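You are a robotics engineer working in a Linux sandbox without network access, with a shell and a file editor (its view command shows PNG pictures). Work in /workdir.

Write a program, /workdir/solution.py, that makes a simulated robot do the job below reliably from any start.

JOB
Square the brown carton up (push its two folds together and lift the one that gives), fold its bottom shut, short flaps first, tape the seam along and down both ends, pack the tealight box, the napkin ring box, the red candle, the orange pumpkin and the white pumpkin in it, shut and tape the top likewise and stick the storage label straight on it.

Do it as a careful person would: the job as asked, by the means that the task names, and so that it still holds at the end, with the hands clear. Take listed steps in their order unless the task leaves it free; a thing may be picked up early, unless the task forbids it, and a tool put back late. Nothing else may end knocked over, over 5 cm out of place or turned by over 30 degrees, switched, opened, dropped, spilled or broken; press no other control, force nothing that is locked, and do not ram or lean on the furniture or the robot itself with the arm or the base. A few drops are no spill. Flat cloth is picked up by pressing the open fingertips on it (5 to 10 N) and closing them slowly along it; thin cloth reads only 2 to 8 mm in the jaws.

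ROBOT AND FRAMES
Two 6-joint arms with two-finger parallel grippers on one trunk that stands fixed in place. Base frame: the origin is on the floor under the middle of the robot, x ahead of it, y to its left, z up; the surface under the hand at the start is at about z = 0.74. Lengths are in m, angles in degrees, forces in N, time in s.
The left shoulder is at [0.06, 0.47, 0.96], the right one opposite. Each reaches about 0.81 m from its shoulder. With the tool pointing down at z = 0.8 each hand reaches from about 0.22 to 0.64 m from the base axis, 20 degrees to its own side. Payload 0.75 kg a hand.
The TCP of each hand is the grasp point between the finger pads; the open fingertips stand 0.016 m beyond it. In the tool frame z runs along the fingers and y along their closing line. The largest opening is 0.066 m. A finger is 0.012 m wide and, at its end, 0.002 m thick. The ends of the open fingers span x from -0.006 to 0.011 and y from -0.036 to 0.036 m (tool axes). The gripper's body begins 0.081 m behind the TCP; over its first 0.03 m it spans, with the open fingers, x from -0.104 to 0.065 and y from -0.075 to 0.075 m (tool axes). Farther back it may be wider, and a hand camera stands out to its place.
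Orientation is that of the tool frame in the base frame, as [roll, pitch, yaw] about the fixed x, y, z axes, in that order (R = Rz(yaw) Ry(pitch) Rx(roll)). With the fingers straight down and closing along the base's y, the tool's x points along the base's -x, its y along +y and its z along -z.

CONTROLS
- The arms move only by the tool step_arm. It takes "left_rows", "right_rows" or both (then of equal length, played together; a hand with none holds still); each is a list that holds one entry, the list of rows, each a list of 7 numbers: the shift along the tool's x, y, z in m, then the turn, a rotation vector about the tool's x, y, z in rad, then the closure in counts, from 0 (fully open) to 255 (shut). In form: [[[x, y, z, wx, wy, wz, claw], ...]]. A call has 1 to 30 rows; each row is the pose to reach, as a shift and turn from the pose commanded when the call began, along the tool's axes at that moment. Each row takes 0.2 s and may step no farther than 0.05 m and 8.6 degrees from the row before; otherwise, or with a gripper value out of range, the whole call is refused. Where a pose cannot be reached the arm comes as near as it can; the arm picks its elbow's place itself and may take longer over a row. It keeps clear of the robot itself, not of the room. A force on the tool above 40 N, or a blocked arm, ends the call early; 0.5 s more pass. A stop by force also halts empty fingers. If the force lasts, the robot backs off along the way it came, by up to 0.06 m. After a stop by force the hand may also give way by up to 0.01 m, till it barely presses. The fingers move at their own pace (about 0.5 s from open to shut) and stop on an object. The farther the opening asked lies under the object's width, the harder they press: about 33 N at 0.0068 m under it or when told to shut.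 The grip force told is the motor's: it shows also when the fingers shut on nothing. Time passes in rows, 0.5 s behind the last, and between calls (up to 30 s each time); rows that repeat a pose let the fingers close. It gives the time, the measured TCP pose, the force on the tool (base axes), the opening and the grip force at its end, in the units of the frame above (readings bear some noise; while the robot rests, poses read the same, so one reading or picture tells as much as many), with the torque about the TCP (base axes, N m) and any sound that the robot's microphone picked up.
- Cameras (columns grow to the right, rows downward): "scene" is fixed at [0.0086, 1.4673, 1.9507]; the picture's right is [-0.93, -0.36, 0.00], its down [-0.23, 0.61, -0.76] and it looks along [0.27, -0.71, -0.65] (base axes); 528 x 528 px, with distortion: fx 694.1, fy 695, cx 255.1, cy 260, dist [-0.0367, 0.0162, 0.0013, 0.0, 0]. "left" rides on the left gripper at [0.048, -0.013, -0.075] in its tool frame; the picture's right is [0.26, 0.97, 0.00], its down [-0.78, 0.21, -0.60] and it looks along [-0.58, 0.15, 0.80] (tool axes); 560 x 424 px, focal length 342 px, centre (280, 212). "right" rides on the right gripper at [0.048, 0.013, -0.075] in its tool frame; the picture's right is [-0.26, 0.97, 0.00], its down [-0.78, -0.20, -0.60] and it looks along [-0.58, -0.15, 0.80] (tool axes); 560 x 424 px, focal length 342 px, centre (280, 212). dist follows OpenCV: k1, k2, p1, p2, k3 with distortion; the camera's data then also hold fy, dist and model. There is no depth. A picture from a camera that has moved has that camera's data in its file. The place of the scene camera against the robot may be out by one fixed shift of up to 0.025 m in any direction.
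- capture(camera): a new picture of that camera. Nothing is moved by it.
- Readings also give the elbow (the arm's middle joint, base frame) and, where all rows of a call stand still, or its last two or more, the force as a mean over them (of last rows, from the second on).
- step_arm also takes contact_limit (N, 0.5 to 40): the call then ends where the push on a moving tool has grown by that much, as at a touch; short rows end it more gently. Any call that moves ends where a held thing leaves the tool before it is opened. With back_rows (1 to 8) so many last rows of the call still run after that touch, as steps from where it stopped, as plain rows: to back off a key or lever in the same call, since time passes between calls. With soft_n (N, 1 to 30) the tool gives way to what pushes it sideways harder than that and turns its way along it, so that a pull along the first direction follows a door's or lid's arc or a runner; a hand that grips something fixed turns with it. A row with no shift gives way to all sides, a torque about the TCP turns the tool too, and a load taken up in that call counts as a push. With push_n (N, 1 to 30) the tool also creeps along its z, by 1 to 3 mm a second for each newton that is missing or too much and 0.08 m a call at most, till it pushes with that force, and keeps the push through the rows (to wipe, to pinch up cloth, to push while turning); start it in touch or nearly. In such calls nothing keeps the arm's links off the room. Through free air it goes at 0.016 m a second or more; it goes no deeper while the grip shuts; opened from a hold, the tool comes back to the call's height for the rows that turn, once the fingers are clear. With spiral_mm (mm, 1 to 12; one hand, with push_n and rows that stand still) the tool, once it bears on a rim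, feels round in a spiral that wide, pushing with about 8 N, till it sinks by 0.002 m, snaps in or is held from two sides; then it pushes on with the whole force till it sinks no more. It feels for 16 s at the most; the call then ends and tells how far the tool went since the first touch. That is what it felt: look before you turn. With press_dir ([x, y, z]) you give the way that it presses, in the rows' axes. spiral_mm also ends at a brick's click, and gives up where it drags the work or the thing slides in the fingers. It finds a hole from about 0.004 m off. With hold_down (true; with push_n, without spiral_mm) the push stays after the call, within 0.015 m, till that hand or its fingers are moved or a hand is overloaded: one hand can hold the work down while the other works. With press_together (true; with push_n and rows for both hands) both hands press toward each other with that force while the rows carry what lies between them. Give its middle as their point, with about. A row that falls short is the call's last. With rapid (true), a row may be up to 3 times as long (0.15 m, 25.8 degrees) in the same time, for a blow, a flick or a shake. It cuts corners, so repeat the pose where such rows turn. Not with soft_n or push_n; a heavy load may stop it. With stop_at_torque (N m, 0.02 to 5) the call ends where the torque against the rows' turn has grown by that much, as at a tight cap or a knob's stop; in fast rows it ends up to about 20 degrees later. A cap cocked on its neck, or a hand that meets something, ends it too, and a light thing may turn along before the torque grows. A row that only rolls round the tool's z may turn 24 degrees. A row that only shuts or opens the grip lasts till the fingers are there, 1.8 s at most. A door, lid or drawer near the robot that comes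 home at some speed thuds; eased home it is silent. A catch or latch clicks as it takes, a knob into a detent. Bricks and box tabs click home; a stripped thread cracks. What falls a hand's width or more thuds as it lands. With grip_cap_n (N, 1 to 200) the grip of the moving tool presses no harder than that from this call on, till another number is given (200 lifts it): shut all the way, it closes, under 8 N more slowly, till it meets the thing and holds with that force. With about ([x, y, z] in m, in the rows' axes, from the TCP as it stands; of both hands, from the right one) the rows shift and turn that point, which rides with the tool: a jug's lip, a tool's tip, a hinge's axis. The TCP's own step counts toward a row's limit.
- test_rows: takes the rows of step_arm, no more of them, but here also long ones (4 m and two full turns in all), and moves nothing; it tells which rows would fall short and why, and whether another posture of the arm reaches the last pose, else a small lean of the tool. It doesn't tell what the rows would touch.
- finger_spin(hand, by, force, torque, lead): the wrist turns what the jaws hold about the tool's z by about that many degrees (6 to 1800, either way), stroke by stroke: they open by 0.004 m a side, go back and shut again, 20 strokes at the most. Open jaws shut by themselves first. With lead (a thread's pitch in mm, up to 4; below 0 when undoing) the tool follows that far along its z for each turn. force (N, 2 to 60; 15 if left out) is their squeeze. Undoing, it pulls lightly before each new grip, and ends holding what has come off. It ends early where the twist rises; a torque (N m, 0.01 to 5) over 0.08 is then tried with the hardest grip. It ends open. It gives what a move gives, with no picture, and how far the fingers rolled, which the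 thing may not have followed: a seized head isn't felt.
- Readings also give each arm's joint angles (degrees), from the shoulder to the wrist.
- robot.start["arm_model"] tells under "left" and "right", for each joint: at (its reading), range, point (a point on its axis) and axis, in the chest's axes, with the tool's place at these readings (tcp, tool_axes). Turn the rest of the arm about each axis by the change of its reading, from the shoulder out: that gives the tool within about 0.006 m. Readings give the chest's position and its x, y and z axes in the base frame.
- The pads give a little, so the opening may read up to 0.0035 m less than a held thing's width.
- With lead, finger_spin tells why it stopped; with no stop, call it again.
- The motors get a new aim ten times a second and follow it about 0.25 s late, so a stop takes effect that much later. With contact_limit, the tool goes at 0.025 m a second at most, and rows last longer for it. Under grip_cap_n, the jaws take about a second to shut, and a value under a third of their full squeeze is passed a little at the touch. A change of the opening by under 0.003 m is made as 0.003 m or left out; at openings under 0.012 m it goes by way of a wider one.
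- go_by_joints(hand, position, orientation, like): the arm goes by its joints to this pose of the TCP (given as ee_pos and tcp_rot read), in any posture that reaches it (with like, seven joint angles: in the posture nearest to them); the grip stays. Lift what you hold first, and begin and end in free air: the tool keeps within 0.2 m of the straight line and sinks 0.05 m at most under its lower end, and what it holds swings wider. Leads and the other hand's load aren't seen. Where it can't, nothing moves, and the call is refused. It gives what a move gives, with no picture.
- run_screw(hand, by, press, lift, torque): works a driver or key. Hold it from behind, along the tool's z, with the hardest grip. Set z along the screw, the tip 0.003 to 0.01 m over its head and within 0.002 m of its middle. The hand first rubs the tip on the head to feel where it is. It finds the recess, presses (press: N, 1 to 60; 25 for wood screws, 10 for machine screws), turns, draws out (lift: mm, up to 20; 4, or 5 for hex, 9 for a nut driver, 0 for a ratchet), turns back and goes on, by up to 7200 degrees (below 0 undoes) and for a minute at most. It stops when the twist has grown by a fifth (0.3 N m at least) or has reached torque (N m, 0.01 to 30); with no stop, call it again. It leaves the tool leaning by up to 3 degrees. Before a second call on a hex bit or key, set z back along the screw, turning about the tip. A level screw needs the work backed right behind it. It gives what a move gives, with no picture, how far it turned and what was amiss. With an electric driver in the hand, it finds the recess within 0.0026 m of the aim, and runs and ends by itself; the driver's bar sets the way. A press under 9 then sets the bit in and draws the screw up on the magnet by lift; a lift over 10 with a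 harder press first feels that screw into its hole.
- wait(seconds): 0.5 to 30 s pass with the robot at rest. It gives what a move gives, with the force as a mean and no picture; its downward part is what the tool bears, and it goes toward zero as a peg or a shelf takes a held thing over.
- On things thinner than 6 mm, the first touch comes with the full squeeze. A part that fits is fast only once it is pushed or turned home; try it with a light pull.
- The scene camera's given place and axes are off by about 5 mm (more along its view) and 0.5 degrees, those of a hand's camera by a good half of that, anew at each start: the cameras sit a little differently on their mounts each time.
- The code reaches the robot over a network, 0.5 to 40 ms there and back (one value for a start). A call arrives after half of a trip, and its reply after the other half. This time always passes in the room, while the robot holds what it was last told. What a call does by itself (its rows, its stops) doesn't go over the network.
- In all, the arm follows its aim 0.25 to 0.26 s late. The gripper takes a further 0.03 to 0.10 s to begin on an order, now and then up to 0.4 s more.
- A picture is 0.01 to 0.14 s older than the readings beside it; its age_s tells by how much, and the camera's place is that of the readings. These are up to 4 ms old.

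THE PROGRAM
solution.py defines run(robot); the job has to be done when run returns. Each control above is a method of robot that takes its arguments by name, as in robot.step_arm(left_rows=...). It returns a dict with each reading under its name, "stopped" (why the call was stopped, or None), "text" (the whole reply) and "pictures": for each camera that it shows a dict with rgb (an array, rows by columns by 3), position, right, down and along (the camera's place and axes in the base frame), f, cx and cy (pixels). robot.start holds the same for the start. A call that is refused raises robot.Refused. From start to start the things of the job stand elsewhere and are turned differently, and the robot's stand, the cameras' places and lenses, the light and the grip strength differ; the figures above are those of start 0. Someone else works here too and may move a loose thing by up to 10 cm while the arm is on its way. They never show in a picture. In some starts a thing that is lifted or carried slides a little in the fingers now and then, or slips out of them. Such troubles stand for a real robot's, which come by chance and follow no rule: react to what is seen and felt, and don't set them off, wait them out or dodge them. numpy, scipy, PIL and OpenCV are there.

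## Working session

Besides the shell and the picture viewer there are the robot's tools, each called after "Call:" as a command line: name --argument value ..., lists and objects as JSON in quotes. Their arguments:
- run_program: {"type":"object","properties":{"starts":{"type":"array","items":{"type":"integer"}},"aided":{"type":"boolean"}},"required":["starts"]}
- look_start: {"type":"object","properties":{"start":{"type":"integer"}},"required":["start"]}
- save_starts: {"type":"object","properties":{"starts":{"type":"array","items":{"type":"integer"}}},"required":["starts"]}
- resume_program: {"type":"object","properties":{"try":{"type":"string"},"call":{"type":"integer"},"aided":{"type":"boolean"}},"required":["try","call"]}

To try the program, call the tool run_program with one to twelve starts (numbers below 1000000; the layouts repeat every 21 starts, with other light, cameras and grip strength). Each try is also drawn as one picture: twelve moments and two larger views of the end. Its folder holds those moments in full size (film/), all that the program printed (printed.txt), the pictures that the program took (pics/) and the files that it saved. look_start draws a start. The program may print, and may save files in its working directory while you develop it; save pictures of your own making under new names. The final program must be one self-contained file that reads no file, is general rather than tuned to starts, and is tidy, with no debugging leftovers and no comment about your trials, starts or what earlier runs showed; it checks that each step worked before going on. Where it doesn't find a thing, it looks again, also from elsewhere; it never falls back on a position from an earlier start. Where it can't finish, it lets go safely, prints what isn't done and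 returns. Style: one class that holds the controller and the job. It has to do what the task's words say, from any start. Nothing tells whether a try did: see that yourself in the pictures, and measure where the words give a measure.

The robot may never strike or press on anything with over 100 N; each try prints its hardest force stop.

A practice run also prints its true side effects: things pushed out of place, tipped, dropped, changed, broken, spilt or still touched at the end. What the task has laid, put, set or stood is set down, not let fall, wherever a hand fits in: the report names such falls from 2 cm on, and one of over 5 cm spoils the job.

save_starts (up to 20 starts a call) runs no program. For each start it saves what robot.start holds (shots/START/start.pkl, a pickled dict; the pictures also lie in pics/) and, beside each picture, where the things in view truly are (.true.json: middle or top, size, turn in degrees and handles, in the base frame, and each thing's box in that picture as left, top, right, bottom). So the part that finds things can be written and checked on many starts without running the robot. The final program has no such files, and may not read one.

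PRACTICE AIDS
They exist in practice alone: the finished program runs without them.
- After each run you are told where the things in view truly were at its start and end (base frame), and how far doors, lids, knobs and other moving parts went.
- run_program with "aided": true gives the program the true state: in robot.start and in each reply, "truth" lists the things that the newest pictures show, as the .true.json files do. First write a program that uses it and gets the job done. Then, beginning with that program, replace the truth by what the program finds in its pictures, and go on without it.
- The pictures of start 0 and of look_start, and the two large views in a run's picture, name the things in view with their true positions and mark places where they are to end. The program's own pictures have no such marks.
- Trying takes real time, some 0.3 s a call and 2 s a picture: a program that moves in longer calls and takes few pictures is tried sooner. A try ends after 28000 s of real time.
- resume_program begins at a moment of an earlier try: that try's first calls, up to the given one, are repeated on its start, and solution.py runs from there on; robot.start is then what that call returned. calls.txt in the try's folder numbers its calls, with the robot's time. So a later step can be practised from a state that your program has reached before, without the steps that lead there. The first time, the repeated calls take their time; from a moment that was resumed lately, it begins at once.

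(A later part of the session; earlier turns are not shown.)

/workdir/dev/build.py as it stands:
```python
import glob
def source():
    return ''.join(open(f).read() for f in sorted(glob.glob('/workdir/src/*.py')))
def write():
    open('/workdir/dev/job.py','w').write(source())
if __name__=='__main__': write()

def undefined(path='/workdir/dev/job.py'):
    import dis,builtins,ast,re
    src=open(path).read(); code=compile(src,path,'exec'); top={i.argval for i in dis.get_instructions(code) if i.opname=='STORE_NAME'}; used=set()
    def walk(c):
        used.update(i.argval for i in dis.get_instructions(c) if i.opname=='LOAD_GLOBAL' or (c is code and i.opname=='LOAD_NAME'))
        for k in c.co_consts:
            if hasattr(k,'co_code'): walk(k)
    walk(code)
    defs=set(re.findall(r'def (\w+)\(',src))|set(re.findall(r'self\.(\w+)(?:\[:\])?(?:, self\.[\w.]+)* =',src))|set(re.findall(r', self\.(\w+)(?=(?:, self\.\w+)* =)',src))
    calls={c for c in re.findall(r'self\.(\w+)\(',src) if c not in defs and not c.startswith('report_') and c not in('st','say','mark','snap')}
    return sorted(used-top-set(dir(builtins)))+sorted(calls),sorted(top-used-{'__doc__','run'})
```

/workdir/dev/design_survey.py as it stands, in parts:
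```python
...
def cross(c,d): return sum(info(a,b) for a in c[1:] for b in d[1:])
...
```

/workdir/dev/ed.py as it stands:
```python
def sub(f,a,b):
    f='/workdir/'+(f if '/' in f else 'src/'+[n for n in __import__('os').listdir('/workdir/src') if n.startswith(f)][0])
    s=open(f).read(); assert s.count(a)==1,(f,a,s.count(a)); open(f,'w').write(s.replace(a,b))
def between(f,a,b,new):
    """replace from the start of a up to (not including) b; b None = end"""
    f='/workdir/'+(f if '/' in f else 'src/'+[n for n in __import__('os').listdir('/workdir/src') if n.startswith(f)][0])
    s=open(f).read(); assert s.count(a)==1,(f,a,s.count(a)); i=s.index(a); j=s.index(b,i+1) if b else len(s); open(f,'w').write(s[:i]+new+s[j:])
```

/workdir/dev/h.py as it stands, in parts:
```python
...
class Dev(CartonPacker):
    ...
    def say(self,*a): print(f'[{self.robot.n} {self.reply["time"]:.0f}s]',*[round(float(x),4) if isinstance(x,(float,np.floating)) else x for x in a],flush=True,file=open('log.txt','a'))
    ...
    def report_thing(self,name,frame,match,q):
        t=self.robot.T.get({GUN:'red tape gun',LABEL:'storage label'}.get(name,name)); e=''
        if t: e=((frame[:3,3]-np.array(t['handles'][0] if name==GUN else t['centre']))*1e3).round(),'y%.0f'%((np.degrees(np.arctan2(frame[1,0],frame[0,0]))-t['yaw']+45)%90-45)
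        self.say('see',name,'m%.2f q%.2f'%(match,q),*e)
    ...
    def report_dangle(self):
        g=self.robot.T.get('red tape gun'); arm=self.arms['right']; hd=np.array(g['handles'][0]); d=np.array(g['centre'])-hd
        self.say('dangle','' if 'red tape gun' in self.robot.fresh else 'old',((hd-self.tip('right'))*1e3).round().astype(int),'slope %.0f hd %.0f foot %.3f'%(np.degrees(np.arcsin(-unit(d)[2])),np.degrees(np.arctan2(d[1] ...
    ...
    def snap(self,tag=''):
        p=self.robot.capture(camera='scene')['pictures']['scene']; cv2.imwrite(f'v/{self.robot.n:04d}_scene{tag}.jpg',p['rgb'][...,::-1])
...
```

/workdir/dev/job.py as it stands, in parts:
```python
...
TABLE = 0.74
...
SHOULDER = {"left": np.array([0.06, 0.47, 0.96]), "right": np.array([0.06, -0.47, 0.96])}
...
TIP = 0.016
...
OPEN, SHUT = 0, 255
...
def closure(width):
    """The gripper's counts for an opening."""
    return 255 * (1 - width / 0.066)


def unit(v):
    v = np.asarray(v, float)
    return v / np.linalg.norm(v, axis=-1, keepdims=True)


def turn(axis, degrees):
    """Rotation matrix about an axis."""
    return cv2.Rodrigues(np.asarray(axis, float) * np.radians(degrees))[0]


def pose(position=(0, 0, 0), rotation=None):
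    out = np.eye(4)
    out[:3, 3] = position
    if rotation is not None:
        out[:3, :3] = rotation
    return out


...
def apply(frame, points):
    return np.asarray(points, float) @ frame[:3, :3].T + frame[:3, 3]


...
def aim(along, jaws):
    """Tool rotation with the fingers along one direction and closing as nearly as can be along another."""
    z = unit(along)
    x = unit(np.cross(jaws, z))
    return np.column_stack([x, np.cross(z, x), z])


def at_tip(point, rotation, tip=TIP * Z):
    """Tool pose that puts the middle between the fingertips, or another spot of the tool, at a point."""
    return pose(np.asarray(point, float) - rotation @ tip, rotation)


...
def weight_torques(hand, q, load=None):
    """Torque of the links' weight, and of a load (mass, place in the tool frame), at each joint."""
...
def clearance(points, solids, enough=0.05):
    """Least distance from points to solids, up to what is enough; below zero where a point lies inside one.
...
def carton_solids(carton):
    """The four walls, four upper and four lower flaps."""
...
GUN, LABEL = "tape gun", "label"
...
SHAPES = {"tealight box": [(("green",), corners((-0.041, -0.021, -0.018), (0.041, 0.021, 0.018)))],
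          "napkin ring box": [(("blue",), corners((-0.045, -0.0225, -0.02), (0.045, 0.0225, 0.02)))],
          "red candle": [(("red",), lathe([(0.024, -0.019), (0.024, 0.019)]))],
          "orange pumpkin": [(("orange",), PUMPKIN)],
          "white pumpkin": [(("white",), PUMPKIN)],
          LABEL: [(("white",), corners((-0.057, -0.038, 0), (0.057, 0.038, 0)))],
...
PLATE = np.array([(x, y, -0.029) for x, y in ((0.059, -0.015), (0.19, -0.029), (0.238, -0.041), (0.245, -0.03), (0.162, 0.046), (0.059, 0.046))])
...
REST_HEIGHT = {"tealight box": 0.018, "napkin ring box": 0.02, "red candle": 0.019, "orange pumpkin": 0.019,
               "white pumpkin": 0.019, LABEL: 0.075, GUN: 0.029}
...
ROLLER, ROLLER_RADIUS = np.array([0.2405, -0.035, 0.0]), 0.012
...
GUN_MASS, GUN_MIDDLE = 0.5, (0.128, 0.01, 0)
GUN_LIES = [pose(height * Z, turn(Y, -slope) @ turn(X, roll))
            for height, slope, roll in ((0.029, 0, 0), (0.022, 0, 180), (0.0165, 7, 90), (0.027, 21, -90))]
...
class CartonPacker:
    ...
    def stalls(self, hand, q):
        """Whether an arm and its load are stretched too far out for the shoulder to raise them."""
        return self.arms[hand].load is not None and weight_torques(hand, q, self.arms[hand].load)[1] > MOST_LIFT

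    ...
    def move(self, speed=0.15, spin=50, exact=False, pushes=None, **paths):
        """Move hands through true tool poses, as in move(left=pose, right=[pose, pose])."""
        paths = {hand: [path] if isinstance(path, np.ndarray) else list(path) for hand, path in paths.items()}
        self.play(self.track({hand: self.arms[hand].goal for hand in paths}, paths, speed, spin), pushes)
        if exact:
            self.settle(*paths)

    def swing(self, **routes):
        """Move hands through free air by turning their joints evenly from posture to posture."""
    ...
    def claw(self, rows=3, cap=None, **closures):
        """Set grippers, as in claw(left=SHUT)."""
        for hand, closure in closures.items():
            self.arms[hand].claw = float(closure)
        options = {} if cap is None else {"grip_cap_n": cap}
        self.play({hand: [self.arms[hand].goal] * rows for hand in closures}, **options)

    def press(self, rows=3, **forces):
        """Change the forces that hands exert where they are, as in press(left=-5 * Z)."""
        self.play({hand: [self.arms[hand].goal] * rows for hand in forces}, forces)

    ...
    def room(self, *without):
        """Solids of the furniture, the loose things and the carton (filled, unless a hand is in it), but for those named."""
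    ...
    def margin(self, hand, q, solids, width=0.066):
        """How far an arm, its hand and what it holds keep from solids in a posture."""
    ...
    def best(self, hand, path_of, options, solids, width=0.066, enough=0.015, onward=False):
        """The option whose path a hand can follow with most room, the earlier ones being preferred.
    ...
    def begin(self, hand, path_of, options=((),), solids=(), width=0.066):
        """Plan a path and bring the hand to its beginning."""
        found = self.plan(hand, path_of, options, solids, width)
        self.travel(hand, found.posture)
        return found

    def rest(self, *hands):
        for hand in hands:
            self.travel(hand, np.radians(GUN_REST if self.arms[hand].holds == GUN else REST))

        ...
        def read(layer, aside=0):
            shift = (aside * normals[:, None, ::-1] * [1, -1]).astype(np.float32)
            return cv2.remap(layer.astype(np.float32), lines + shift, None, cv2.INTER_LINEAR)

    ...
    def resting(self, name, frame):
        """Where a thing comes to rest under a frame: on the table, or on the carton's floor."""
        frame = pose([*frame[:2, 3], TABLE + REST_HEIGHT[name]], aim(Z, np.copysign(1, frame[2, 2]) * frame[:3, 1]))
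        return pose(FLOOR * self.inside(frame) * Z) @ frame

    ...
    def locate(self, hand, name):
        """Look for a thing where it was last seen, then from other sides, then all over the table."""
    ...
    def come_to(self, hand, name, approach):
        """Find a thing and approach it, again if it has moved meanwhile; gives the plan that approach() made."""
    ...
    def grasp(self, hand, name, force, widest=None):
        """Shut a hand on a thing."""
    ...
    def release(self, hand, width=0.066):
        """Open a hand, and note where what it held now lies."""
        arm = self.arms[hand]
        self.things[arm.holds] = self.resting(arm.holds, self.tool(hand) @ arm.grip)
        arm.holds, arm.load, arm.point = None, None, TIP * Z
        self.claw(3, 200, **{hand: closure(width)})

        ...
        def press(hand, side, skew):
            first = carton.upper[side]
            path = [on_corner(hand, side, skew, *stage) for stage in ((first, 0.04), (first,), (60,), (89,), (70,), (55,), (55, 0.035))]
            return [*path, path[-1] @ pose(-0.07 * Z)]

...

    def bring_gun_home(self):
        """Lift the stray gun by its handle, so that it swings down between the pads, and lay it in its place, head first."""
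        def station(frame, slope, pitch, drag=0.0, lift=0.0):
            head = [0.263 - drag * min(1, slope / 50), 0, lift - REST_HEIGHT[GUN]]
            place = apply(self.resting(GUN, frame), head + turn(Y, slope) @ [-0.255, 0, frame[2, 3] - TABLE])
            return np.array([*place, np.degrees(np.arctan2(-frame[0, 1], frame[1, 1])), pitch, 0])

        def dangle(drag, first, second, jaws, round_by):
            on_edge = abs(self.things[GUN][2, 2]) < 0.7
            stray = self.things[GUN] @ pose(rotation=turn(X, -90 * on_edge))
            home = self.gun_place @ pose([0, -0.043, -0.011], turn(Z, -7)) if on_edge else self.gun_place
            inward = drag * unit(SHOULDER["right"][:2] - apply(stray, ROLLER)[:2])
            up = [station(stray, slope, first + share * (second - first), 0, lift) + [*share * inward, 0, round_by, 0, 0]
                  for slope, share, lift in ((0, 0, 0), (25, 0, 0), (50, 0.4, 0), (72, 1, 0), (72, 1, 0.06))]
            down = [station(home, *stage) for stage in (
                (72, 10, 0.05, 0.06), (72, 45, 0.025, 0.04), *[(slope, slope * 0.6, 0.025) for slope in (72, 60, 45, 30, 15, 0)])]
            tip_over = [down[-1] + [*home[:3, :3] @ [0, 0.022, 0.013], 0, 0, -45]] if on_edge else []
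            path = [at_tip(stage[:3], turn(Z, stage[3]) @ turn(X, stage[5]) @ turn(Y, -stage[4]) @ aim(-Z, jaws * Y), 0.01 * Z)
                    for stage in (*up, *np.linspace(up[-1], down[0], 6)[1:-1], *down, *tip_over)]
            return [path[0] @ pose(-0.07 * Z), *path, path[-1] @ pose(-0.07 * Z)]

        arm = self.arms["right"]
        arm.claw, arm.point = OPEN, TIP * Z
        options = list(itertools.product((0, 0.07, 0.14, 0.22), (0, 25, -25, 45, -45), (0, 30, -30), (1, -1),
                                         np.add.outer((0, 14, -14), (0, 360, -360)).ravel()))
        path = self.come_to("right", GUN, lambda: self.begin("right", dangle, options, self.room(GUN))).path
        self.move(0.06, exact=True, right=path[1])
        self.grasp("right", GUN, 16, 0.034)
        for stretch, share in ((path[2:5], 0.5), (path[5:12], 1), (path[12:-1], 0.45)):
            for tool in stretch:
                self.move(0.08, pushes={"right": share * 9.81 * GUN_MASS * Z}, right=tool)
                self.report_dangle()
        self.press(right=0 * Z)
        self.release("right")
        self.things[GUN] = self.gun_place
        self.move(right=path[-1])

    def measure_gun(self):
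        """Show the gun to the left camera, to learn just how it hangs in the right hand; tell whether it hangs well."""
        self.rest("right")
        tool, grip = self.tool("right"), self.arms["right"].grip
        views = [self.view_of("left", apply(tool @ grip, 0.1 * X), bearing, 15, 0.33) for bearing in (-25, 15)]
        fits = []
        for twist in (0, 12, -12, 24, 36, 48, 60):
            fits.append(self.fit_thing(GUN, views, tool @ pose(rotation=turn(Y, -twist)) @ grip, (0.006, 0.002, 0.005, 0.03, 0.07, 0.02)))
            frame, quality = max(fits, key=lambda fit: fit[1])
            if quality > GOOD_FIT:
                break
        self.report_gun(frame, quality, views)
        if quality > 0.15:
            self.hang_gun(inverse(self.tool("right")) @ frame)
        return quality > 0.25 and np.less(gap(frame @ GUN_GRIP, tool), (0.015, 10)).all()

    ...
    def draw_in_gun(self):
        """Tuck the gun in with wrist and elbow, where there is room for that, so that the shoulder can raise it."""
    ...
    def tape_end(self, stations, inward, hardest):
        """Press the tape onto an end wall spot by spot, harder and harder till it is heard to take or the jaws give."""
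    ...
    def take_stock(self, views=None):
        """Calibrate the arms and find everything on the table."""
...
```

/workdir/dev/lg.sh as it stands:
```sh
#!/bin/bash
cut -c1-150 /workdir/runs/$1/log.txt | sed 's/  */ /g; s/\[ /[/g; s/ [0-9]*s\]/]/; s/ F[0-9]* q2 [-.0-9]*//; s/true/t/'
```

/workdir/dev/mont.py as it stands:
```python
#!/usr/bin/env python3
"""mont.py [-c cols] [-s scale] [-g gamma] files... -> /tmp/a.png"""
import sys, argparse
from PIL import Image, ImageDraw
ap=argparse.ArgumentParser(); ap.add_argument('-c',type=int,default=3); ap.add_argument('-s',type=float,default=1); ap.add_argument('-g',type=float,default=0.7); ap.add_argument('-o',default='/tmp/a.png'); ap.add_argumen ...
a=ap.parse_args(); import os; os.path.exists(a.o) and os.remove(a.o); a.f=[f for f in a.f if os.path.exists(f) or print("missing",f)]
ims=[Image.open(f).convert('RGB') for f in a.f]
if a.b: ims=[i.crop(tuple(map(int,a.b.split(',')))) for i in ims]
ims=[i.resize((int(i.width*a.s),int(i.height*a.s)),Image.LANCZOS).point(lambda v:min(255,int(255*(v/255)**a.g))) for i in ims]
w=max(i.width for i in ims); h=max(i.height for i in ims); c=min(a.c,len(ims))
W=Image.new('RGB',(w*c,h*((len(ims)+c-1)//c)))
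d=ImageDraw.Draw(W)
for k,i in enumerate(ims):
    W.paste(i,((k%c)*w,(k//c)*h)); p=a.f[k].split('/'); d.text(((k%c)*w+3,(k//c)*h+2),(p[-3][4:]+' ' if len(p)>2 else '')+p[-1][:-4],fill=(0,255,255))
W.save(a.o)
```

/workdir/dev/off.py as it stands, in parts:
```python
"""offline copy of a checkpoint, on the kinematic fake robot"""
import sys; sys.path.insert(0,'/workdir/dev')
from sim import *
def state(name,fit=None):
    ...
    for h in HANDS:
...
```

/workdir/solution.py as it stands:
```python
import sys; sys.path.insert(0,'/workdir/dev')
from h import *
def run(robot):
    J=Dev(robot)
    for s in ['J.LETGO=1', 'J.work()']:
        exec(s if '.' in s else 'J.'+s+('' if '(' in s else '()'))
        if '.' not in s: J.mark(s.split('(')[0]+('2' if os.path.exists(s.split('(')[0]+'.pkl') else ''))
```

```bash
cd /workdir/dev && python3 - <<'E'
from ed import *
between('50','    def draw_in_gun(self):','    def tape_end(','''    def draw_in_gun(self):
        """Tuck the gun in with wrist and elbow, where there is room for that, so that the sagging shoulder can raise it."""
        arm = self.arms["right"]
        if not self.stalls("right", arm.goal):
            return
        self.rest("left")
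        bearing, reach, _, *wrist = np.degrees(arm.goal)

        def tucked(bearing, reach, bend):
            return np.radians([bearing, reach, bend, 85, -102, np.clip(reach + bend - 258, -168, -120)])

        def easiest(free, reach):
            choices = []
            for bend in range(20, 90, 3):
                q = tucked(free, reach, bend)
                if choices and self.margin("right", q, self.room(), arm.width) < 0.022:
                    break
                strain = max(weight_torques("right", q, arm.load)[1], MOST_LIFT - 0.3 + 0.1 * (bend == 20))
                choices.append((strain + (abs(free - bearing) + 3 * bend) / 1000, free, bend))
            return min(choices)

        free = min(easiest(free, reach + 2) for free in np.linspace(bearing - 30, -10, 9))[1]
        self.swing(right=[np.radians([bearing, reach, 20, *wrist]), tucked(bearing - 30, reach, 20), tucked(free, reach, 20)])
        reach = np.degrees(arm.read[1])
        bend = easiest(free, reach)[2]
        self.say("tuck", bearing, reach, free, bend, easiest(free, reach)[0])
        self.swing(right=[*[tucked(free, reach - rise, bend + rise) for rise in range(8)], tucked(free, 15, bend + 45)])

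''')
E
grep -n "def between" -A8 ed.py; sh lg.sh 101_start23 | sed -n 226,270p | cut -c1-150; python3 mont.py -c 2 -s 1 $(ls ../runs/101_start23/v/*_scene_trouble.jpg | sed -n 3,4p)
```

```text
4:def between(f,a,b,new):
5-    """replace from the start of a up to (not including) b; b None = end"""
6-    f='/workdir/'+(f if '/' in f else 'src/'+[n for n in __import__('os').listdir('/workdir/src') if n.startswith(f)][0])
7-    s=open(f).read(); assert s.count(a)==1,(f,a,s.count(a)); i=s.index(a); j=s.index(b,i+1) if b else len(s); open(f,'w').write(s[:i]+new+s[j:])
[511] gain taping 0.0041
[514] see tape gun m1.55 q0.74 [2. 4. 4.] y1
[514] plan right take [60, 0, 0] 19
[516] see tape gun m0.00 q0.56 [5. 5. 4.] y-0
[521] grasp tape gun 0.0218 26.5
[521] plan right lift [68, 0, 0] 27
[522] [-50 -469 35] t [-53 -463 38] sw [-1 1] w21.8 ripsnap
[531] gun fit q0.55 [-8. 2. -2.] [-0.8 4.1 0.2]
[531] [17 -130 180] t [14 -132 181] sw [1 0] w21.8 ripsnap
[537] carton q0.47 err [6. 5. 1.] y0.9 skew -0.7 [88. 90. 87. 90.]
[537] lw=89.6 C(347 -141 881 y-58 t90)
[537] plan right up [76] 50
[537] plan right roll [90, 0, 0] 17
[538] !! step_arm stopped in row 11 (right hand): the held thing left the tool; the commanded pose is now the measured one ['heard: thud']
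[540] TROUBLE 3 seal a move fell short: stopped in row 11 (right hand): the held thing left the tool; the commanded pose is now the measured one 
[542] MARK trouble3
[551] see tape gun m1.59 q0.68 [6. 0. 1.] y0
[551] see tape gun m1.15 q0.24 [18. 6. -7.] y24
[551] see tape gun m0.94 q0.32 [26. 4. -16.] y19
[551] see tape gun m0.97 q0.33 [8. -0. -2.] y12
[551] gun back (np.float64(0.22686730593732546), np.float64(69.79112992200298))
[554] see tape gun m1.59 q0.66 [8. 1. 1.] y1
[554] see tape gun m1.25 q0.22 [34. 23. -7.] y30
[554] see tape gun m0.90 q0.23 [-19. 10. -10.] y9
[554] see tape gun m0.91 q0.30 [8. 6. -2.] y11
[554] plan right dangle [0.14, 25, 30, 1, np.int64(-14)] 0
[556] see tape gun m0.00 q0.55 [8. -2. 1.] y1
[557] !! step_arm stopped in row 6 (right hand): the force on the tool passed its limit at 55 N (the readings are from after the stop); the commanded 
[559] TROUBLE 4 seal a move fell short: stopped in row 6 (right hand): the force on the tool passed its limit at 55 N (the readings are from afte
[561] MARK trouble4
[570] see tape gun m1.57 q0.69 [8. 0. 1.] y1
[570] see tape gun m1.25 q0.24 [33. 23. -6.] y29
[570] see tape gun m0.90 q0.26 [-4. 6. -10.] y14
[570] see tape gun m0.92 q0.31 [7. 5. 1.] y10
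[570] gun back (np.float64(0.22732538184495998), np.float64(70.32397192473081))
[573] see tape gun m1.58 q0.68 [8. 1. 0.] y1
[573] see tape gun m1.25 q0.23 [24. 22. -7.] y28
[573] see tape gun m0.88 q0.24 [-6. 7. -11.] y13
[573] see tape gun m0.91 q0.30 [8. 6. -2.] y11
[573] plan right dangle [0.14, 45, 30, 1, np.int64(-14)] 1
[575] see tape gun m0.00 q0.39 [8. -2. 0.] y1
[576] !! step_arm stopped in row 6 (right hand): the force on the tool passed its limit at 48 N (the readings are from after the stop); the commanded 
[578] TROUBLE 5 seal a move fell short: stopped in row 6 (right hand): the force on the tool passed its limit at 48 N (the readings are from afte
[580] MARK trouble5
[589] see tape gun m1.59 q0.66 [7. 0. 0.] y0
```

View /tmp/a.png

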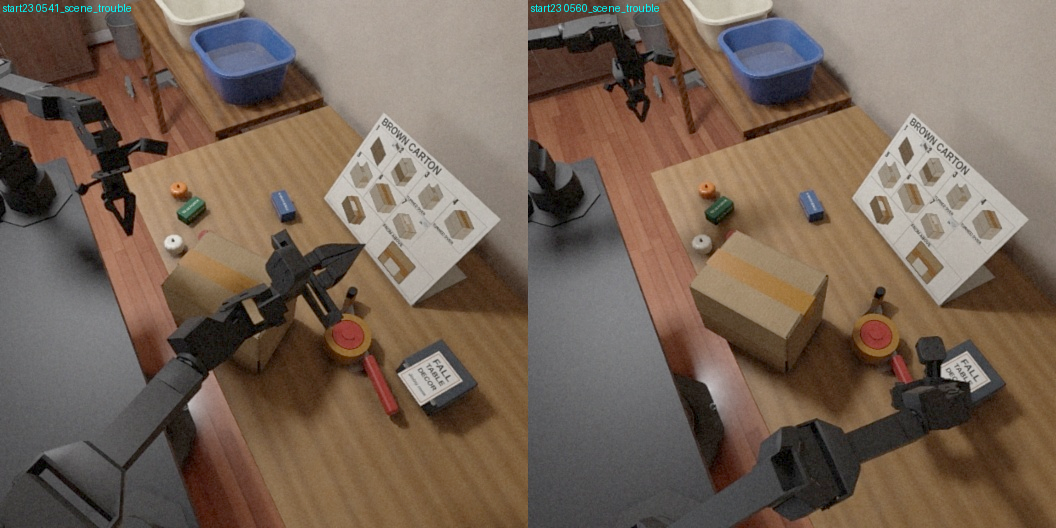

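```bash
cd /workdir/dev && sh lg.sh 101_start35 | sed -n 188,290p | grep -vE "see tape gun m(0\.[1-9]|1\.[0-2])" | cut -c1-130 | head -50; python3 mont.py -c 3 -s 0.8 $(ls ../runs/101_start35/v/*_scene_trouble.jpg | sed -n '2p;3p;5p')
```

```text
[436] off rw=89.2 C(304 -98 881 y-53 t90)
[437] tuck 94.353 55.7058 27.5799 64 11.0308
[438] !! step_arm None ['heard: snap']
[439] [-327 -390 159] t [-332 -390 161] sw [0 0] w21.8 ripsnap
[439] plan right lay [68, 0, 5] 50
[440] !! step_arm stopped in row 25 (right hand): the held thing left the tool; the commanded pose is now the measured one []
[442] TROUBLE 2 seal a move fell short: stopped in row 25 (right hand): the held thing left the tool; the commanded pose is now th
[444] MARK trouble2
[453] gun back (np.float64(0.19455876465333358), np.float64(4.005241505682217))
[456] see tape gun m1.31 q0.41 [-183. -184. 2.] y-42
[456] plan right dangle [0, -45, 30, 1, np.int64(-14)] -2
[459] see tape gun m0.00 q0.19 [-182. -182. 2.] y-43
[462] grasp tape gun 0.0238 16.8
[463] !! step_arm stopped in row 7 (right hand): the held thing left the tool; the commanded pose is now the measured one []
[465] TROUBLE 3 seal a move fell short: stopped in row 7 (right hand): the held thing left the tool; the commanded pose is now the
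[467] MARK trouble3
[477] see tape gun m1.34 q0.54 [-141. -234. 3.] y-23
[477] gun back (np.float64(0.20530263805255977), np.float64(26.319486930042945))
[480] see tape gun m1.31 q0.40 [-184. -152. 1.] y28
[480] TROUBLE 4 seal the right hand has no room for its dangle @ seal:2378 tidy_gun:1825 bring_gun_home:1853 come_to:1258 <lambda>
[482] MARK trouble4
[490] gun back (np.float64(0.2058773543030908), np.float64(26.27093911844158))
[493] plan right dangle [0, -45, 30, 1, np.int64(-14)] -9
[497] see tape gun m0.00 q0.23 [-169. -195. 2.] y-43
[502] grasp tape gun 0.023 16.4
[503] !! step_arm stopped in row 7 (right hand): the held thing left the tool; the commanded pose is now the measured one []
[505] TROUBLE 5 seal a move fell short: stopped in row 7 (right hand): the held thing left the tool; the commanded pose is now the
[507] MARK trouble5
[517] see tape gun m1.34 q0.43 [-181. -154. 2.] y28
[517] gun back (np.float64(0.2273109745589841), np.float64(11.415750004856895))
[520] plan right dangle [0, 45, 30, 1, np.int64(14)] -2
[523] see tape gun m0.00 q0.18 [-136. -239. 2.] y-22
[526] grasp tape gun 0.0 11.4
[527] TROUBLE 6 seal the fingers miss the tape gun @ seal:2378 tidy_gun:1825 bring_gun_home:1855 grasp:1277
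[529] MARK trouble6
[539] gun back (np.float64(0.2269477144166177), np.float64(12.221762272723323))
[542] TROUBLE 7 seal the right hand has no room for its dangle @ seal:2378 tidy_gun:1825 bring_gun_home:1853 come_to:1258 <lambda>
[544] MARK trouble7
[552] gun back (np.float64(0.2276318042110345), np.float64(28.137112051885))
[555] see tape gun m1.30 q0.39 [-141. -227. 1.] y-27
[555] plan right dangle [0, 45, 30, 1, np.int64(14)] -8
[558] see tape gun m0.00 q0.19 [-139. -235. 1.] y-25
[561] plan right dangle [0.07, 45, 30, 1, np.int64(14)] -9
[563] see tape gun m0.00 q0.18 [-148. -231. 3.] y-27
[567] plan right dangle [0.07, 45, 30, 1, np.int64(14)] -10
[572] see tape gun m0.00 q0.19 [-143. -232. 1.] y-26
[575] grasp tape gun 0.0 6.5
[576] TROUBLE 8 seal the fingers miss the tape gun @ seal:2378 tidy_gun:1825 bring_gun_home:1855 grasp:1277
[578] MARK trouble8
[578] STEP let_go
```

View /tmp/a.png

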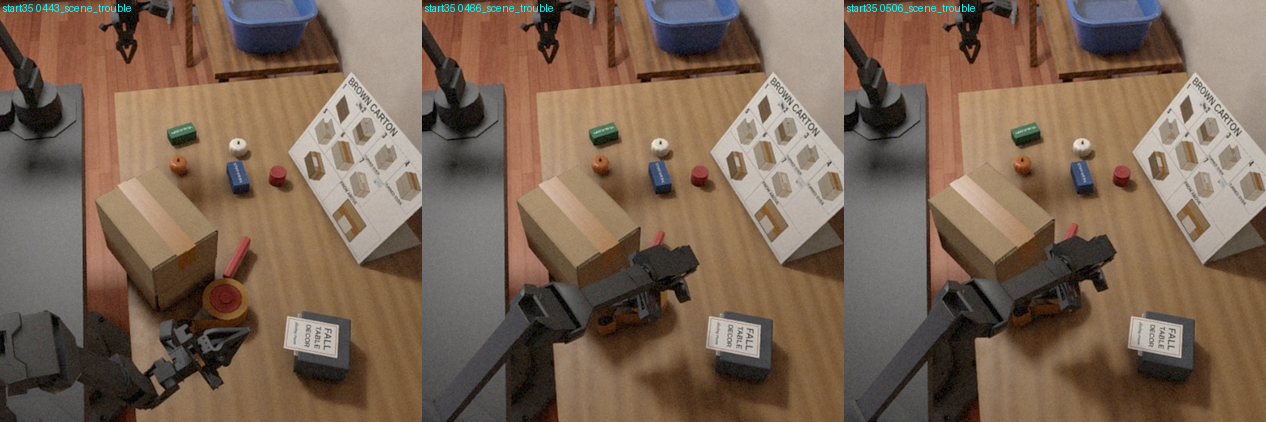

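```bash
cd /workdir && grep -n "def spot(" -B22 -A32 src/30_see.py; grep -n "def slide_carton" -A50 src/40_carton.py | head -90
```

```text
21-            weight[shown] *= ~hidden(view.frame[:3, 3], points[shown], screens)[:, None]
22-            values = (layer(view) if layer else np.log(view.rgb + 6.0)).astype(np.float32)
23-            total = total + weight * np.atleast_3d(cv2.remap(values, pixels, None, cv2.INTER_LINEAR, borderMode=cv2.BORDER_REPLICATE))
24-            weights = weights + weight
25-        return (total / weights).astype(np.float32), points
26-
27-    def balance_colours(self, views):
28-        """Note how each camera renders the table, against which all colours are judged."""
29-        for hand, arm in self.arms.items():
30-            above = self.top_view([view for view in views if view.hand == hand], pose([0.5, 0, TABLE]), (0.2, 0.5), 0.004)[0]
31-            arm.wood = np.median(above[above[..., 0] > 1], axis=0)
32-
33-    def tint(self, view, *colours):
34-        """How surely each pixel has one of these colours; white in the shade is told by the wood around it."""
35-        if view.tints is None:
36-            wood = self.arms[view.hand].wood
37-            picture, around = np.log(cv2.GaussianBlur(view.rgb + 6.0, (0, 0), 0.7)), np.log(cv2.medianBlur(view.rgb, 255) + 6.0)
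38-            view.tints = colour_kinds(picture - wood)
39-            shaded = colour_kinds(picture - around)["white"] * colour_kinds(picture - wood + 1)["white"]
40-            view.tints["white"] = np.maximum(view.tints["white"], shaded)
41-        return sum(view.tints[colour] for colour in colours)
42-
43:    def spot(self, name, views, lie, near=None, within=0):
44-        """Roughly where a thing is that lies in a given way: where the view from above best matches its coloured parts."""
45-        parts = [(colours, points @ lie[:3, :3].T) for colours, points in shown_parts(name, lie) if colours]
46-        level = TABLE + lie[2, 3] + parts[-1][1][:, 2].mean()
47-        frame, half = (pose([0.52, 0, level]), (0.4, 0.85)) if near is None else (pose([*near[:2, 3], level]), (within + 0.2,) * 2)
48-        step, size = 0.003, int(max(np.abs(points).max() for _, points in parts) / 0.003) + 16
49-        layers = {}
50-        for colours in {colours for colours, _ in parts}:
51-            layers[colours], places = self.top_view(views, frame, half, step, lambda view: self.tint(view, *colours),
52-                                                    carton_solids(self.carton)[:8] if name in ITEMS else ())
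53-        allowed = places[..., 0] > self.table_edge - 0.03
54-        for other, place in self.things.items():
55-            if other != name:
56-                middle = apply(place, SHAPES[other][-1][1].mean(0))
57-                allowed &= np.linalg.norm((places - middle)[..., :2], axis=-1) > (0.03 if other in ITEMS else 0.08)
58-        if name in ITEMS:
59-            allowed &= np.linalg.norm(np.abs(places) - SHOULDER["left"], axis=-1) < 0.86
60-        if near is not None:
61-            allowed &= np.linalg.norm(places - frame[:3, 3], axis=-1) < within
62-        best = (-np.inf, None)
63-        for yaw in [0] if name in ROUND else range(-90, 270 if name == GUN else 90, 5):
64-            score = 0
65-            for colours, layer in layers.items():
66-                shape = np.zeros((2 * size + 1,) * 2, np.float32)
67-                for points in [points for wanted, points in parts if wanted == colours]:
68-                    outline = (points @ turn(Z, -yaw))[:, :2] / step + size
69-                    cv2.fillConvexPoly(shape, cv2.convexHull(np.round(outline).astype(np.int32)), 1)
70-                rim = cv2.dilate(shape, np.ones((17, 17))) - cv2.dilate(shape, np.ones((3, 3)))
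71-                score = score + cv2.filter2D(layer, -1, shape / shape.sum() - (1 + (colours == ("white",))) * rim / rim.sum())
72-            score = np.where(allowed, score, -1)
73-            if score.max() > best[0]:
74-                best = (score.max(), pose([*places.reshape(-1, 3)[score.argmax(), :2], TABLE], turn(Z, yaw)) @ lie)
75-        return best[1], best[0]
92:    def slide_carton(self, start, end, reach, force):
93-        """Press on the carton with both hands, so far to either side of a frame on its top, and slide that frame to another."""
94-        def slide(hand, lean):
95-            spot = -reach * SIDE[hand] * Y
96-            jaws = unit(np.cross(apply(inverse(start), SHOULDER[hand]) - spot, Z))
97-            touch = at_tip(spot, turn(jaws, -lean) @ aim(-Z, jaws))
98-            return [pose(0.07 * Z) @ start @ touch, start @ touch, end @ touch, pose(0.07 * Z) @ end @ touch]
99-
100-        paths = {}
101-        for hand in HANDS:
102-            self.arms[hand].point, self.arms[hand].claw = TIP * Z, OPEN
103-            paths[hand] = self.begin(hand, slide, [(hand, lean) for lean in (10, 25, 40, 55)], self.room("table", "carton")).path
104-        self.check_carton(*HANDS)
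105-        for hand in HANDS:
106-            self.move(0.04, **{hand: paths[hand][1]})
107-            self.press(**{hand: -force * Z})
108-            self.st("bear")
109-        self.guesses = [altered(self.carton, frame=end @ inverse(start) @ self.carton.frame)]
110-        drag = force * (0.3 * unit((end - start)[:3, 3] + 0.01 * Z) - Z)
111-        for stage, push in ((1, drag), (2, drag), (2, 0 * Z), (3, 0 * Z)):
112-            self.move(0.04, pushes={hand: push for hand in HANDS}, **{hand: [paths[hand][stage]] * 2 for hand in HANDS})
113-            self.st("slide")
114-        self.carton = self.guesses.pop()
115-
116-    def square_up(self):
117-        """Push the folds together and lift the right one, then lead that one on past square, so that the walls stay square."""
118-        self.see_carton(skew=3 + 5 * bool(self.guesses), flaps=0)
119-        opened = self.carton.skew + 90
120-        if opened > 70:
121-            return
122-        if opened < 8:
123-            self.make_room()
124-        floor = self.floor()
125-        plans = self.plan_folds(floor)[1]
126-        if not plans:
127-            raise Unfinished("the carton's folds are out of reach")
128-        level, inset = {hand: 0.003 for hand in HANDS}, 0.0
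129-        inward = np.interp(floor[1, 3], [0.02, 0.16, 0.22, 0.35], [0.03, 0.17, 0.17, 0.3])
130-
131-        def place(hand, y, z, lean=0):
132-            return self.at_fold(floor, hand, [plans[hand].option[1], y + SIDE[hand] * inset, level[hand] + z], lean)
133-
134-        def beside(out, left, right):
135-            fold = -0.12 * Y - turn(X, -opened * (opened > 8)) @ [0, 0.17, 0]
136-            return {"left": place("left", FOLD["left"] + out, left), "right": place("right", fold[1] - out, fold[2] + right)}
137-
138-        def squeeze(force, down=0.0):
139-            return {hand: SIDE[hand] * force * floor[:3, 1] - down * (hand == "left") * Z for hand in HANDS}
140-
141-        def slack():
142-            meant, found = (np.subtract(*[apply(tool(hand), FOLD_TIP[hand]) for hand in HANDS]) for tool in (self.goal, self.tool))
```

```bash
cd /workdir/dev && python3 - <<'E'
from ed import *
between('50','    def bring_gun_home(self):','    def measure_gun(','''    def bring_gun_home(self):
        """Lift the stray gun by its handle, so that it swings down between the pads, and lay it in its place, head first."""
        def station(frame, slope, pitch, drag=0.0, lift=0.0):
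            head = [0.263 - drag * min(1, slope / 50), 0, lift - REST_HEIGHT[GUN]]
            place = apply(self.resting(GUN, frame), head + turn(Y, slope) @ [-0.255, 0, frame[2, 3] - TABLE])
            return np.array([*place, np.degrees(np.arctan2(-frame[0, 1], frame[1, 1])), pitch, 0])

        def dangle(drag, first, second, jaws, round_by):
            on_edge = abs(self.things[GUN][2, 2]) < 0.7
            stray = self.things[GUN] @ pose(rotation=turn(X, -90 * on_edge))
            home = self.gun_place @ pose([0, -0.043, -0.011], turn(Z, -7)) if on_edge else self.gun_place
            inward = drag * unit(SHOULDER["right"][:2] - apply(stray, ROLLER)[:2])
            up = [station(stray, slope, first + share * (second - first), 0, lift) + [*share * inward, 0, round_by, 0, 0]
                  for slope, share, lift in ((0, 0, 0), (25, 0, 0), (50, 0.4, 0), (72, 1, 0), (72, 1, 0.06))]
            down = [station(home, *stage) for stage in (
                (72, 10, 0.05, 0.06), (72, 45, 0.025, 0.04), *[(slope, slope * 0.6, 0.025) for slope in (72, 60, 45, 30, 15, 0)])]
            tip_over = [down[-1] + [*home[:3, :3] @ [0, 0.022, 0.013], 0, 0, -45]] if on_edge else []
            path = [at_tip(stage[:3], turn(Z, stage[3]) @ turn(X, stage[5]) @ turn(Y, -stage[4]) @ aim(-Z, jaws * Y), 0.01 * Z)
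                    for stage in (*up, *np.linspace(up[-1], down[0], 6)[1:-1], *down, *tip_over)]
            return [path[0] @ pose(-0.07 * Z), *path, path[-1] @ pose(-0.07 * Z)]

        arm = self.arms["right"]
        arm.claw, arm.point = OPEN, TIP * Z
        options = list(itertools.product((0, 0.07, 0.14, 0.22), (0, 25, -25, 45, -45), (0, 30, -30), (1, -1),
                                         np.add.outer((0, 14, -14), (0, 360, -360)).ravel()))
        choices = "right", dangle, options, self.room(GUN), 0.044
        found = self.best(*choices, 0.008)
        if getattr(self, "probe", 0): return found
        if found is None or found.room < 0.006 - 0.002 * self.troubles:
            return self.drag_gun()
        path = self.come_to("right", GUN, lambda: self.begin(*choices)).path
        self.claw(right=closure(0.044))
        self.move(0.06, exact=True, right=path[1])
        self.grasp("right", GUN, 16, 0.034)
        for stretch, share in ((path[2:5], 0.5), (path[5:12], 1), (path[12:-1], 0.45)):
            for tool in stretch:
                self.move(0.08, pushes={"right": share * 9.81 * GUN_MASS * Z}, right=tool)
                self.report_dangle()
        self.press(right=0 * Z)
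        self.release("right")
        self.things[GUN] = self.gun_place
        self.move(right=path[-1])

''')
E
python3 build.py; cat > x_t.py <<'E'
from off import *
import time
rng=np.random.default_rng(1); out=[]
P=np.vstack([p for _,p in SHAPES[GUN]]+[PLATE])
t=time.time()
for s in (21,23,25,26,29,34,35,37,39,40):
  for st in ('fold_long_flaps','fold_long_flaps2'):
    if not os.path.exists(f'/workdir/runs/101_start{s}/{st}.pkl'): continue
    J=state(f'101_start{s}/{st}'); J.probe=1; J.gun_place=J.things[GUN]
    for k in range(4):
        while True:
            c=np.array([rng.uniform(.33,.6),rng.uniform(-.55,.05),TABLE]); f=pose(c,turn(Z,rng.uniform(0,360)))@pose([-.128,0,0])@GUN_LIES[rng.integers(2)]
            if clearance(apply(f,P),J.room(GUN,'table'))>0 and c[0]>J.table_edge+.03: break
        J.things[GUN]=f; b=J.bring_gun_home()
        out.append(-99 if b is None else round(b.room*1e3))
        if out[-1]<6: print(s,st[-1],out[-1],f[:2,3].round(2),'yaw %d'%np.degrees(np.arctan2(f[1,0],f[0,0])),'r %.2f'%np.linalg.norm(f[:2,3]-SHOULDER['right'][:2]),'carton %.3f'%clearance(f[None,:3,3],carton_solids(J.carton),.3))
print(sorted(out),time.time()-t)
E
python3 x_t.py
```

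```text
21 s -47 [ 0.39 -0.08] yaw 51 r 0.51 carton 0.064
21 s -2 [ 0.35 -0.18] yaw -62 r 0.41 carton 0.022
23 s -36 [ 0.39 -0.2 ] yaw 53 r 0.43 carton 0.000
23 s -46 [ 0.52 -0.02] yaw -76 r 0.65 carton 0.032
25 s -99 [0.47 0.06] yaw -44 r 0.67 carton 0.058
25 s -10 [ 0.27 -0.18] yaw -37 r 0.36 carton 0.067
25 2 -99 [0.48 0.03] yaw -41 r 0.65 carton 0.045
26 s -13 [ 0.52 -0.05] yaw -68 r 0.62 carton 0.027
29 s -2 [ 0.31 -0.23] yaw 67 r 0.35 carton 0.045
29 s -39 [ 0.49 -0.13] yaw 140 r 0.55 carton 0.002
29 s 2 [ 0.64 -0.05] yaw -110 r 0.71 carton 0.144
29 2 1 [ 0.66 -0.58] yaw 160 r 0.61 carton 0.300
34 s -24 [ 0.41 -0.21] yaw 90 r 0.44 carton 0.026
34 s -19 [ 0.35 -0.21] yaw 12 r 0.39 carton 0.016
34 s -29 [ 0.71 -0.45] yaw -176 r 0.66 carton 0.300
34 2 -2 [ 0.38 -0.21] yaw 12 r 0.41 carton 0.020
35 s -4 [ 0.37 -0.25] yaw 56 r 0.39 carton 0.041
35 s -11 [ 0.35 -0.19] yaw -41 r 0.40 carton 0.014
37 s -5 [ 0.4  -0.56] yaw 40 r 0.35 carton 0.300
37 s -5 [ 0.54 -0.4 ] yaw -132 r 0.49 carton 0.300
37 s -47 [0.31 0.06] yaw -76 r 0.58 carton 0.062
37 s -11 [ 0.62 -0.03] yaw -110 r 0.72 carton 0.143
37 2 -99 [ 0.58 -0.09] yaw 125 r 0.65 carton 0.114
40 s -46 [0.29 0.06] yaw -67 r 0.58 carton 0.025
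40 2 -31 [ 0.51 -0.08] yaw 71 r 0.59 carton 0.009
[-99, -99, -99, -47, -47, -46, -46, -39, -36, -31, -29, -24, -19, -13, -11, -11, -10, -5, -5, -4, -2, -2, -2, 1, 2, 6, 6, 7, 7, 7, 9, 10, 10, 10, 10, 11, 11, 13, 13, 15, 16, 16, 16, 16, 16, 16, 16, 16, 16, 19, 19, 19, 20, 22, 23, 23, 23, 23, 23, 23, 23, 23, 23, 23, 23, 23, 23, 23, 23, 23, 23, 23] 371.5893814563751
```

```bash
cd /workdir/dev && cat go.py; cat > x_drag.py <<'E'
from h import *
def test(J):
    J.take_stock(); J.gun_place=J.things[GUN]; arm=J.arms['right']; sgn=1
    for force,lean,pull in ((8,10,.3),(15,10,.3),(15,30,.3),(25,10,.3)):
        J.locate('right',GUN); gun=J.things[GUN]; t0=J.robot.T['red tape gun']
        start=pose([*apply(gun,[.137,.02,0])[:2],TABLE+.053]); end=pose(sgn*np.array([.06,-.04,0]))@start@pose(rotation=turn(Z,-40*sgn)); sgn=-sgn
        def slide(flip):
            jaws=unit(np.cross(SHOULDER['right']-start[:3,3],Z))
            touch=at_tip(0*Z,turn(jaws,-lean)@aim(-Z,flip*jaws))
            return [pose(0.05*Z)@start@touch,start@touch,end@touch,pose(.05*Z)@end@touch]
        path=J.begin('right',slide,[(1,),(-1,)],J.room('table',GUN)).path
        J.move(.04,right=path[1]); J.press(right=-force*Z); J.st('bear','r')
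        drag=(force+5)*pull*unit((end-start)[:3,3])-force*Z
        for stage,push in ((1,drag),(2,drag),(2,0*Z),(3,0*Z)):
            J.move(.04,25,pushes={'right':push},right=[path[stage]]*2); J.st('slide','r')
        J.snap(); t1=J.robot.T['red tape gun']; J.say('RESULT',force,lean,np.subtract(t1['centre'],t0['centre']),t1['yaw']-t0['yaw'])
E
python3 go.py - 'import x_drag; x_drag.test(J)'
```

```text
"""go.py STATE step step ...  -> writes solution.py"""
import sys,build; build.write(); u=build.undefined(); any(u) and print("UNDEFINED",u[0],"unused",u[1])
st=sys.argv[1]; steps=sys.argv[2:]
open('/workdir/solution.py','w').write(f'''import sys; sys.path.insert(0,'/workdir/dev')
from h import *
def run(robot):
    J=Dev(robot{'' if st=='-' else ','+repr(st)})
    for s in {steps!r}:
        exec(s if '.' in s else 'J.'+s+('' if '(' in s else '()'))
        if '.' not in s: J.mark(s.split('(')[0]+('2' if os.path.exists(s.split('(')[0]+'.pkl') else ''))
''')
UNDEFINED ['drag_gun'] unused []
```

Call:
run_program --starts '[25]' --aided true

```text
start 25: the program ran to its end; ended at 128 s after 82 calls; force stops 0; side effects: none; picture: runs/102_start25/film.png
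truly, at the start (base frame, m): brown carton middle [0.326, 0.064, 0.742], turned -86.0 degrees; tealight box middle [0.476, 0.435, 0.758], turned 132.0 degrees; brown carton inside top [0.277, 0.06, 0.828], turned -86.0 degrees; napkin ring box middle [0.307, 0.352, 0.76], turned 16.0 degrees; red candle middle [0.655, 0.123, 0.761], turned 97.0 degrees; orange pumpkin middle [0.438, 0.31, 0.762], turned 76.0 degrees; white pumpkin middle [0.571, 0.2, 0.762], turned 41.0 degrees; storage label middle [0.646, -0.39, 0.815], turned -91.0 degrees; brown carton back wall middle [0.34, -0.105, 0.752], turned to 178.0 degrees (shut 90.0, open 0.0); brown carton back top flap middle [0.438, -0.097, 0.752], turned to 0.0 degrees (shut 90.0, open 0.0); brown carton right wall middle [0.342, -0.14, 0.745], turned to 2.0 degrees (shut 90.0, open 0.0); brown carton left wall middle [0.324, 0.099, 0.749], turned to 2.0 degrees (shut 90.0, open 0.0); brown carton front top flap middle [0.425, 0.072, 0.742], turned to 0.0 degrees (shut 90.0, open 0.0); brown carton back bottom flap middle [0.241, -0.113, 0.752], turned to 0.0 degrees (shut 90.0, open 0.0); brown carton left top flap middle [0.418, 0.107, 0.749], turned to 0.0 degrees (shut 90.0, open 0.0); brown carton front bottom flap middle [0.228, 0.057, 0.742], turned to 0.0 degrees (shut 90.0, open 0.0)
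truly, at the end (base frame, m): brown carton middle [0.326, 0.064, 0.742], turned -86.0 degrees; tealight box middle [0.476, 0.435, 0.758], turned 132.0 degrees; brown carton inside top [0.277, 0.06, 0.828], turned -86.0 degrees; napkin ring box middle [0.307, 0.352, 0.76], turned 16.0 degrees; red candle middle [0.655, 0.123, 0.761], turned 97.0 degrees; orange pumpkin middle [0.438, 0.31, 0.762], turned 76.0 degrees; white pumpkin middle [0.571, 0.2, 0.762], turned 41.0 degrees; storage label middle [0.646, -0.39, 0.815], turned -91.0 degrees; red tape gun middle [0.405, -0.318, 0.769], turned 0.0 degrees; brown carton right top flap middle [0.437, -0.133, 0.745], turned to -0.0 degrees (shut 90.0, open 0.0); brown carton right wall middle [0.342, -0.14, 0.745], turned to 2.0 degrees (shut 90.0, open 0.0); brown carton back top flap middle [0.438, -0.097, 0.752], turned to 0.0 degrees (shut 90.0, open 0.0); brown carton back wall middle [0.34, -0.105, 0.752], turned to 178.0 degrees (shut 90.0, open 0.0); label feeder middle [0.672, -0.39, 0.777], turned -91.0 degrees; brown carton back bottom flap middle [0.241, -0.113, 0.752], turned to 0.0 degrees (shut 90.0, open 0.0); brown carton left bottom flap middle [0.229, 0.092, 0.749], turned to 0.0 degrees (shut 90.0, open 0.0)
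truly, parts that move: brown carton back wall turns from 90 (shut) to 0 (open) degrees: 178 at the start, 178 to 178 on the way, 178 at the end; brown carton back top flap turns from 90 (shut) to 0 (open) degrees: 0 at the start, 0 to 0 on the way, 0 at the end; brown carton right wall turns from 90 (shut) to 0 (open) degrees: 2 at the start, 2 to 2 on the way, 2 at the end; brown carton left wall turns from 90 (shut) to 0 (open) degrees: 2 at the start, 2 to 2 on the way, 2 at the end; brown carton front top flap turns from 90 (shut) to 0 (open) degrees: 0 at the start, 0 to 0 on the way, 0 at the end; brown carton back bottom flap turns from 90 (shut) to 0 (open) degrees: 0 at the start, 0 to 0 on the way, 0 at the end; brown carton left top flap turns from 90 (shut) to 0 (open) degrees: 0 at the start, 0 to 0 on the way, 0 at the end; brown carton front bottom flap turns from 90 (shut) to 0 (open) degrees: 0 at the start, 0 to 0 on the way, 0 at the end
```

```bash
cd /workdir/dev && sh lg.sh 102_start25 | tail -34 | cut -c1-110
```

```text
[38] see orange pumpkin m0.84 q0.72 [-1. -1. -2.] y14
[38] see white pumpkin m0.84 q0.61 [-1. -0. -2.] y-41
[41] see tape gun m1.65 q0.73 [-8. -4. 3.] y-0
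[41] plan right slide [1] 50
[44] bear rw=2.0 C(326 64 742 y-86 t0) |r e0,0,1 F-0.9,-0.4,15 w66.0
[45] slide rw=2.0 C(326 64 742 y-86 t0) |r e0,0,1 F-4.6,1.5,17 w66.0
[46] slide rw=2.0 C(326 64 742 y-86 t0) |r e2,-6,1 F-1.4,1.3,3 w65.7
[47] slide rw=2.0 C(326 64 742 y-86 t0) |r e2,-5,1 F0.3,-0.7,1 w66.0
[48] slide rw=2.0 C(326 64 742 y-86 t0) |r e0,-1,1 F0.3,0.1,-2 w66.0
[49] RESULT 8 10 [0.057 -0.025 0. ] -30.0
[52] see tape gun m1.59 q0.69 [-5. 1. -1.] y1
[52] plan right slide [1] 50
[55] bear rw=2.0 C(326 64 742 y-86 t0) |r e1,0,1 F-1.6,-0.2,21 w66.0
[56] slide rw=2.0 C(326 64 742 y-86 t0) |r e-2,1,1 F0.4,-3.7,25 w65.7
[57] slide rw=2.0 C(326 64 742 y-86 t0) |r e-7,4,1 F1.5,-3.3,4 w66.0
[58] slide rw=2.0 C(326 64 742 y-86 t0) |r e-2,1,2 F-0.2,0.1,-4 w66.0
[59] slide rw=2.0 C(326 64 742 y-86 t0) |r e-1,1,0 F-0.0,-0.0,3 w66.0
[60] RESULT 15 10 [-0.051 0.042 0. ] 13.0
[63] see tape gun m1.75 q0.69 [-4. -1. -2.] y0
[63] plan right slide [1] 50
[66] bear rw=2.0 C(326 64 742 y-86 t0) |r e2,1,5 F-6.9,-2.3,25 w66.0
[67] slide rw=2.0 C(326 64 742 y-86 t0) |r e2,1,4 F-10.3,1.5,23 w66.0
[68] slide rw=2.0 C(326 64 742 y-86 t0) |r e3,-11,4 F-2.8,1.5,1 w65.7
[69] slide rw=2.0 C(326 64 742 y-86 t0) |r e3,-4,4 F-0.6,-1.0,1 w66.0
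[70] slide rw=2.0 C(326 64 742 y-86 t0) |r e0,0,-1 F1.2,0.1,1 w66.0
[71] RESULT 15 30 [0.047 -0.032 0. ] -12.0
[74] see tape gun m1.55 q0.70 [-7. 0. 1.] y0
[74] plan right slide [1] 50
[77] bear rw=2.0 C(326 64 742 y-86 t0) |r e-1,0,1 F-1.3,0.0,29 w66.0
[78] slide rw=2.0 C(326 64 742 y-86 t0) |r e-5,2,1 F1.2,-4.2,27 w66.0
[79] slide rw=2.0 C(326 64 742 y-86 t0) |r e-9,6,2 F1.4,-4.2,8 w66.0
[80] slide rw=2.0 C(326 64 742 y-86 t0) |r e-1,1,2 F-0.5,-0.1,-3 w66.0
[81] slide rw=2.0 C(326 64 742 y-86 t0) |r e-1,1,2 F-0.0,0.1,1 w66.0
[82] RESULT 25 10 [-0.054 0.042 0. ] 17.0
```

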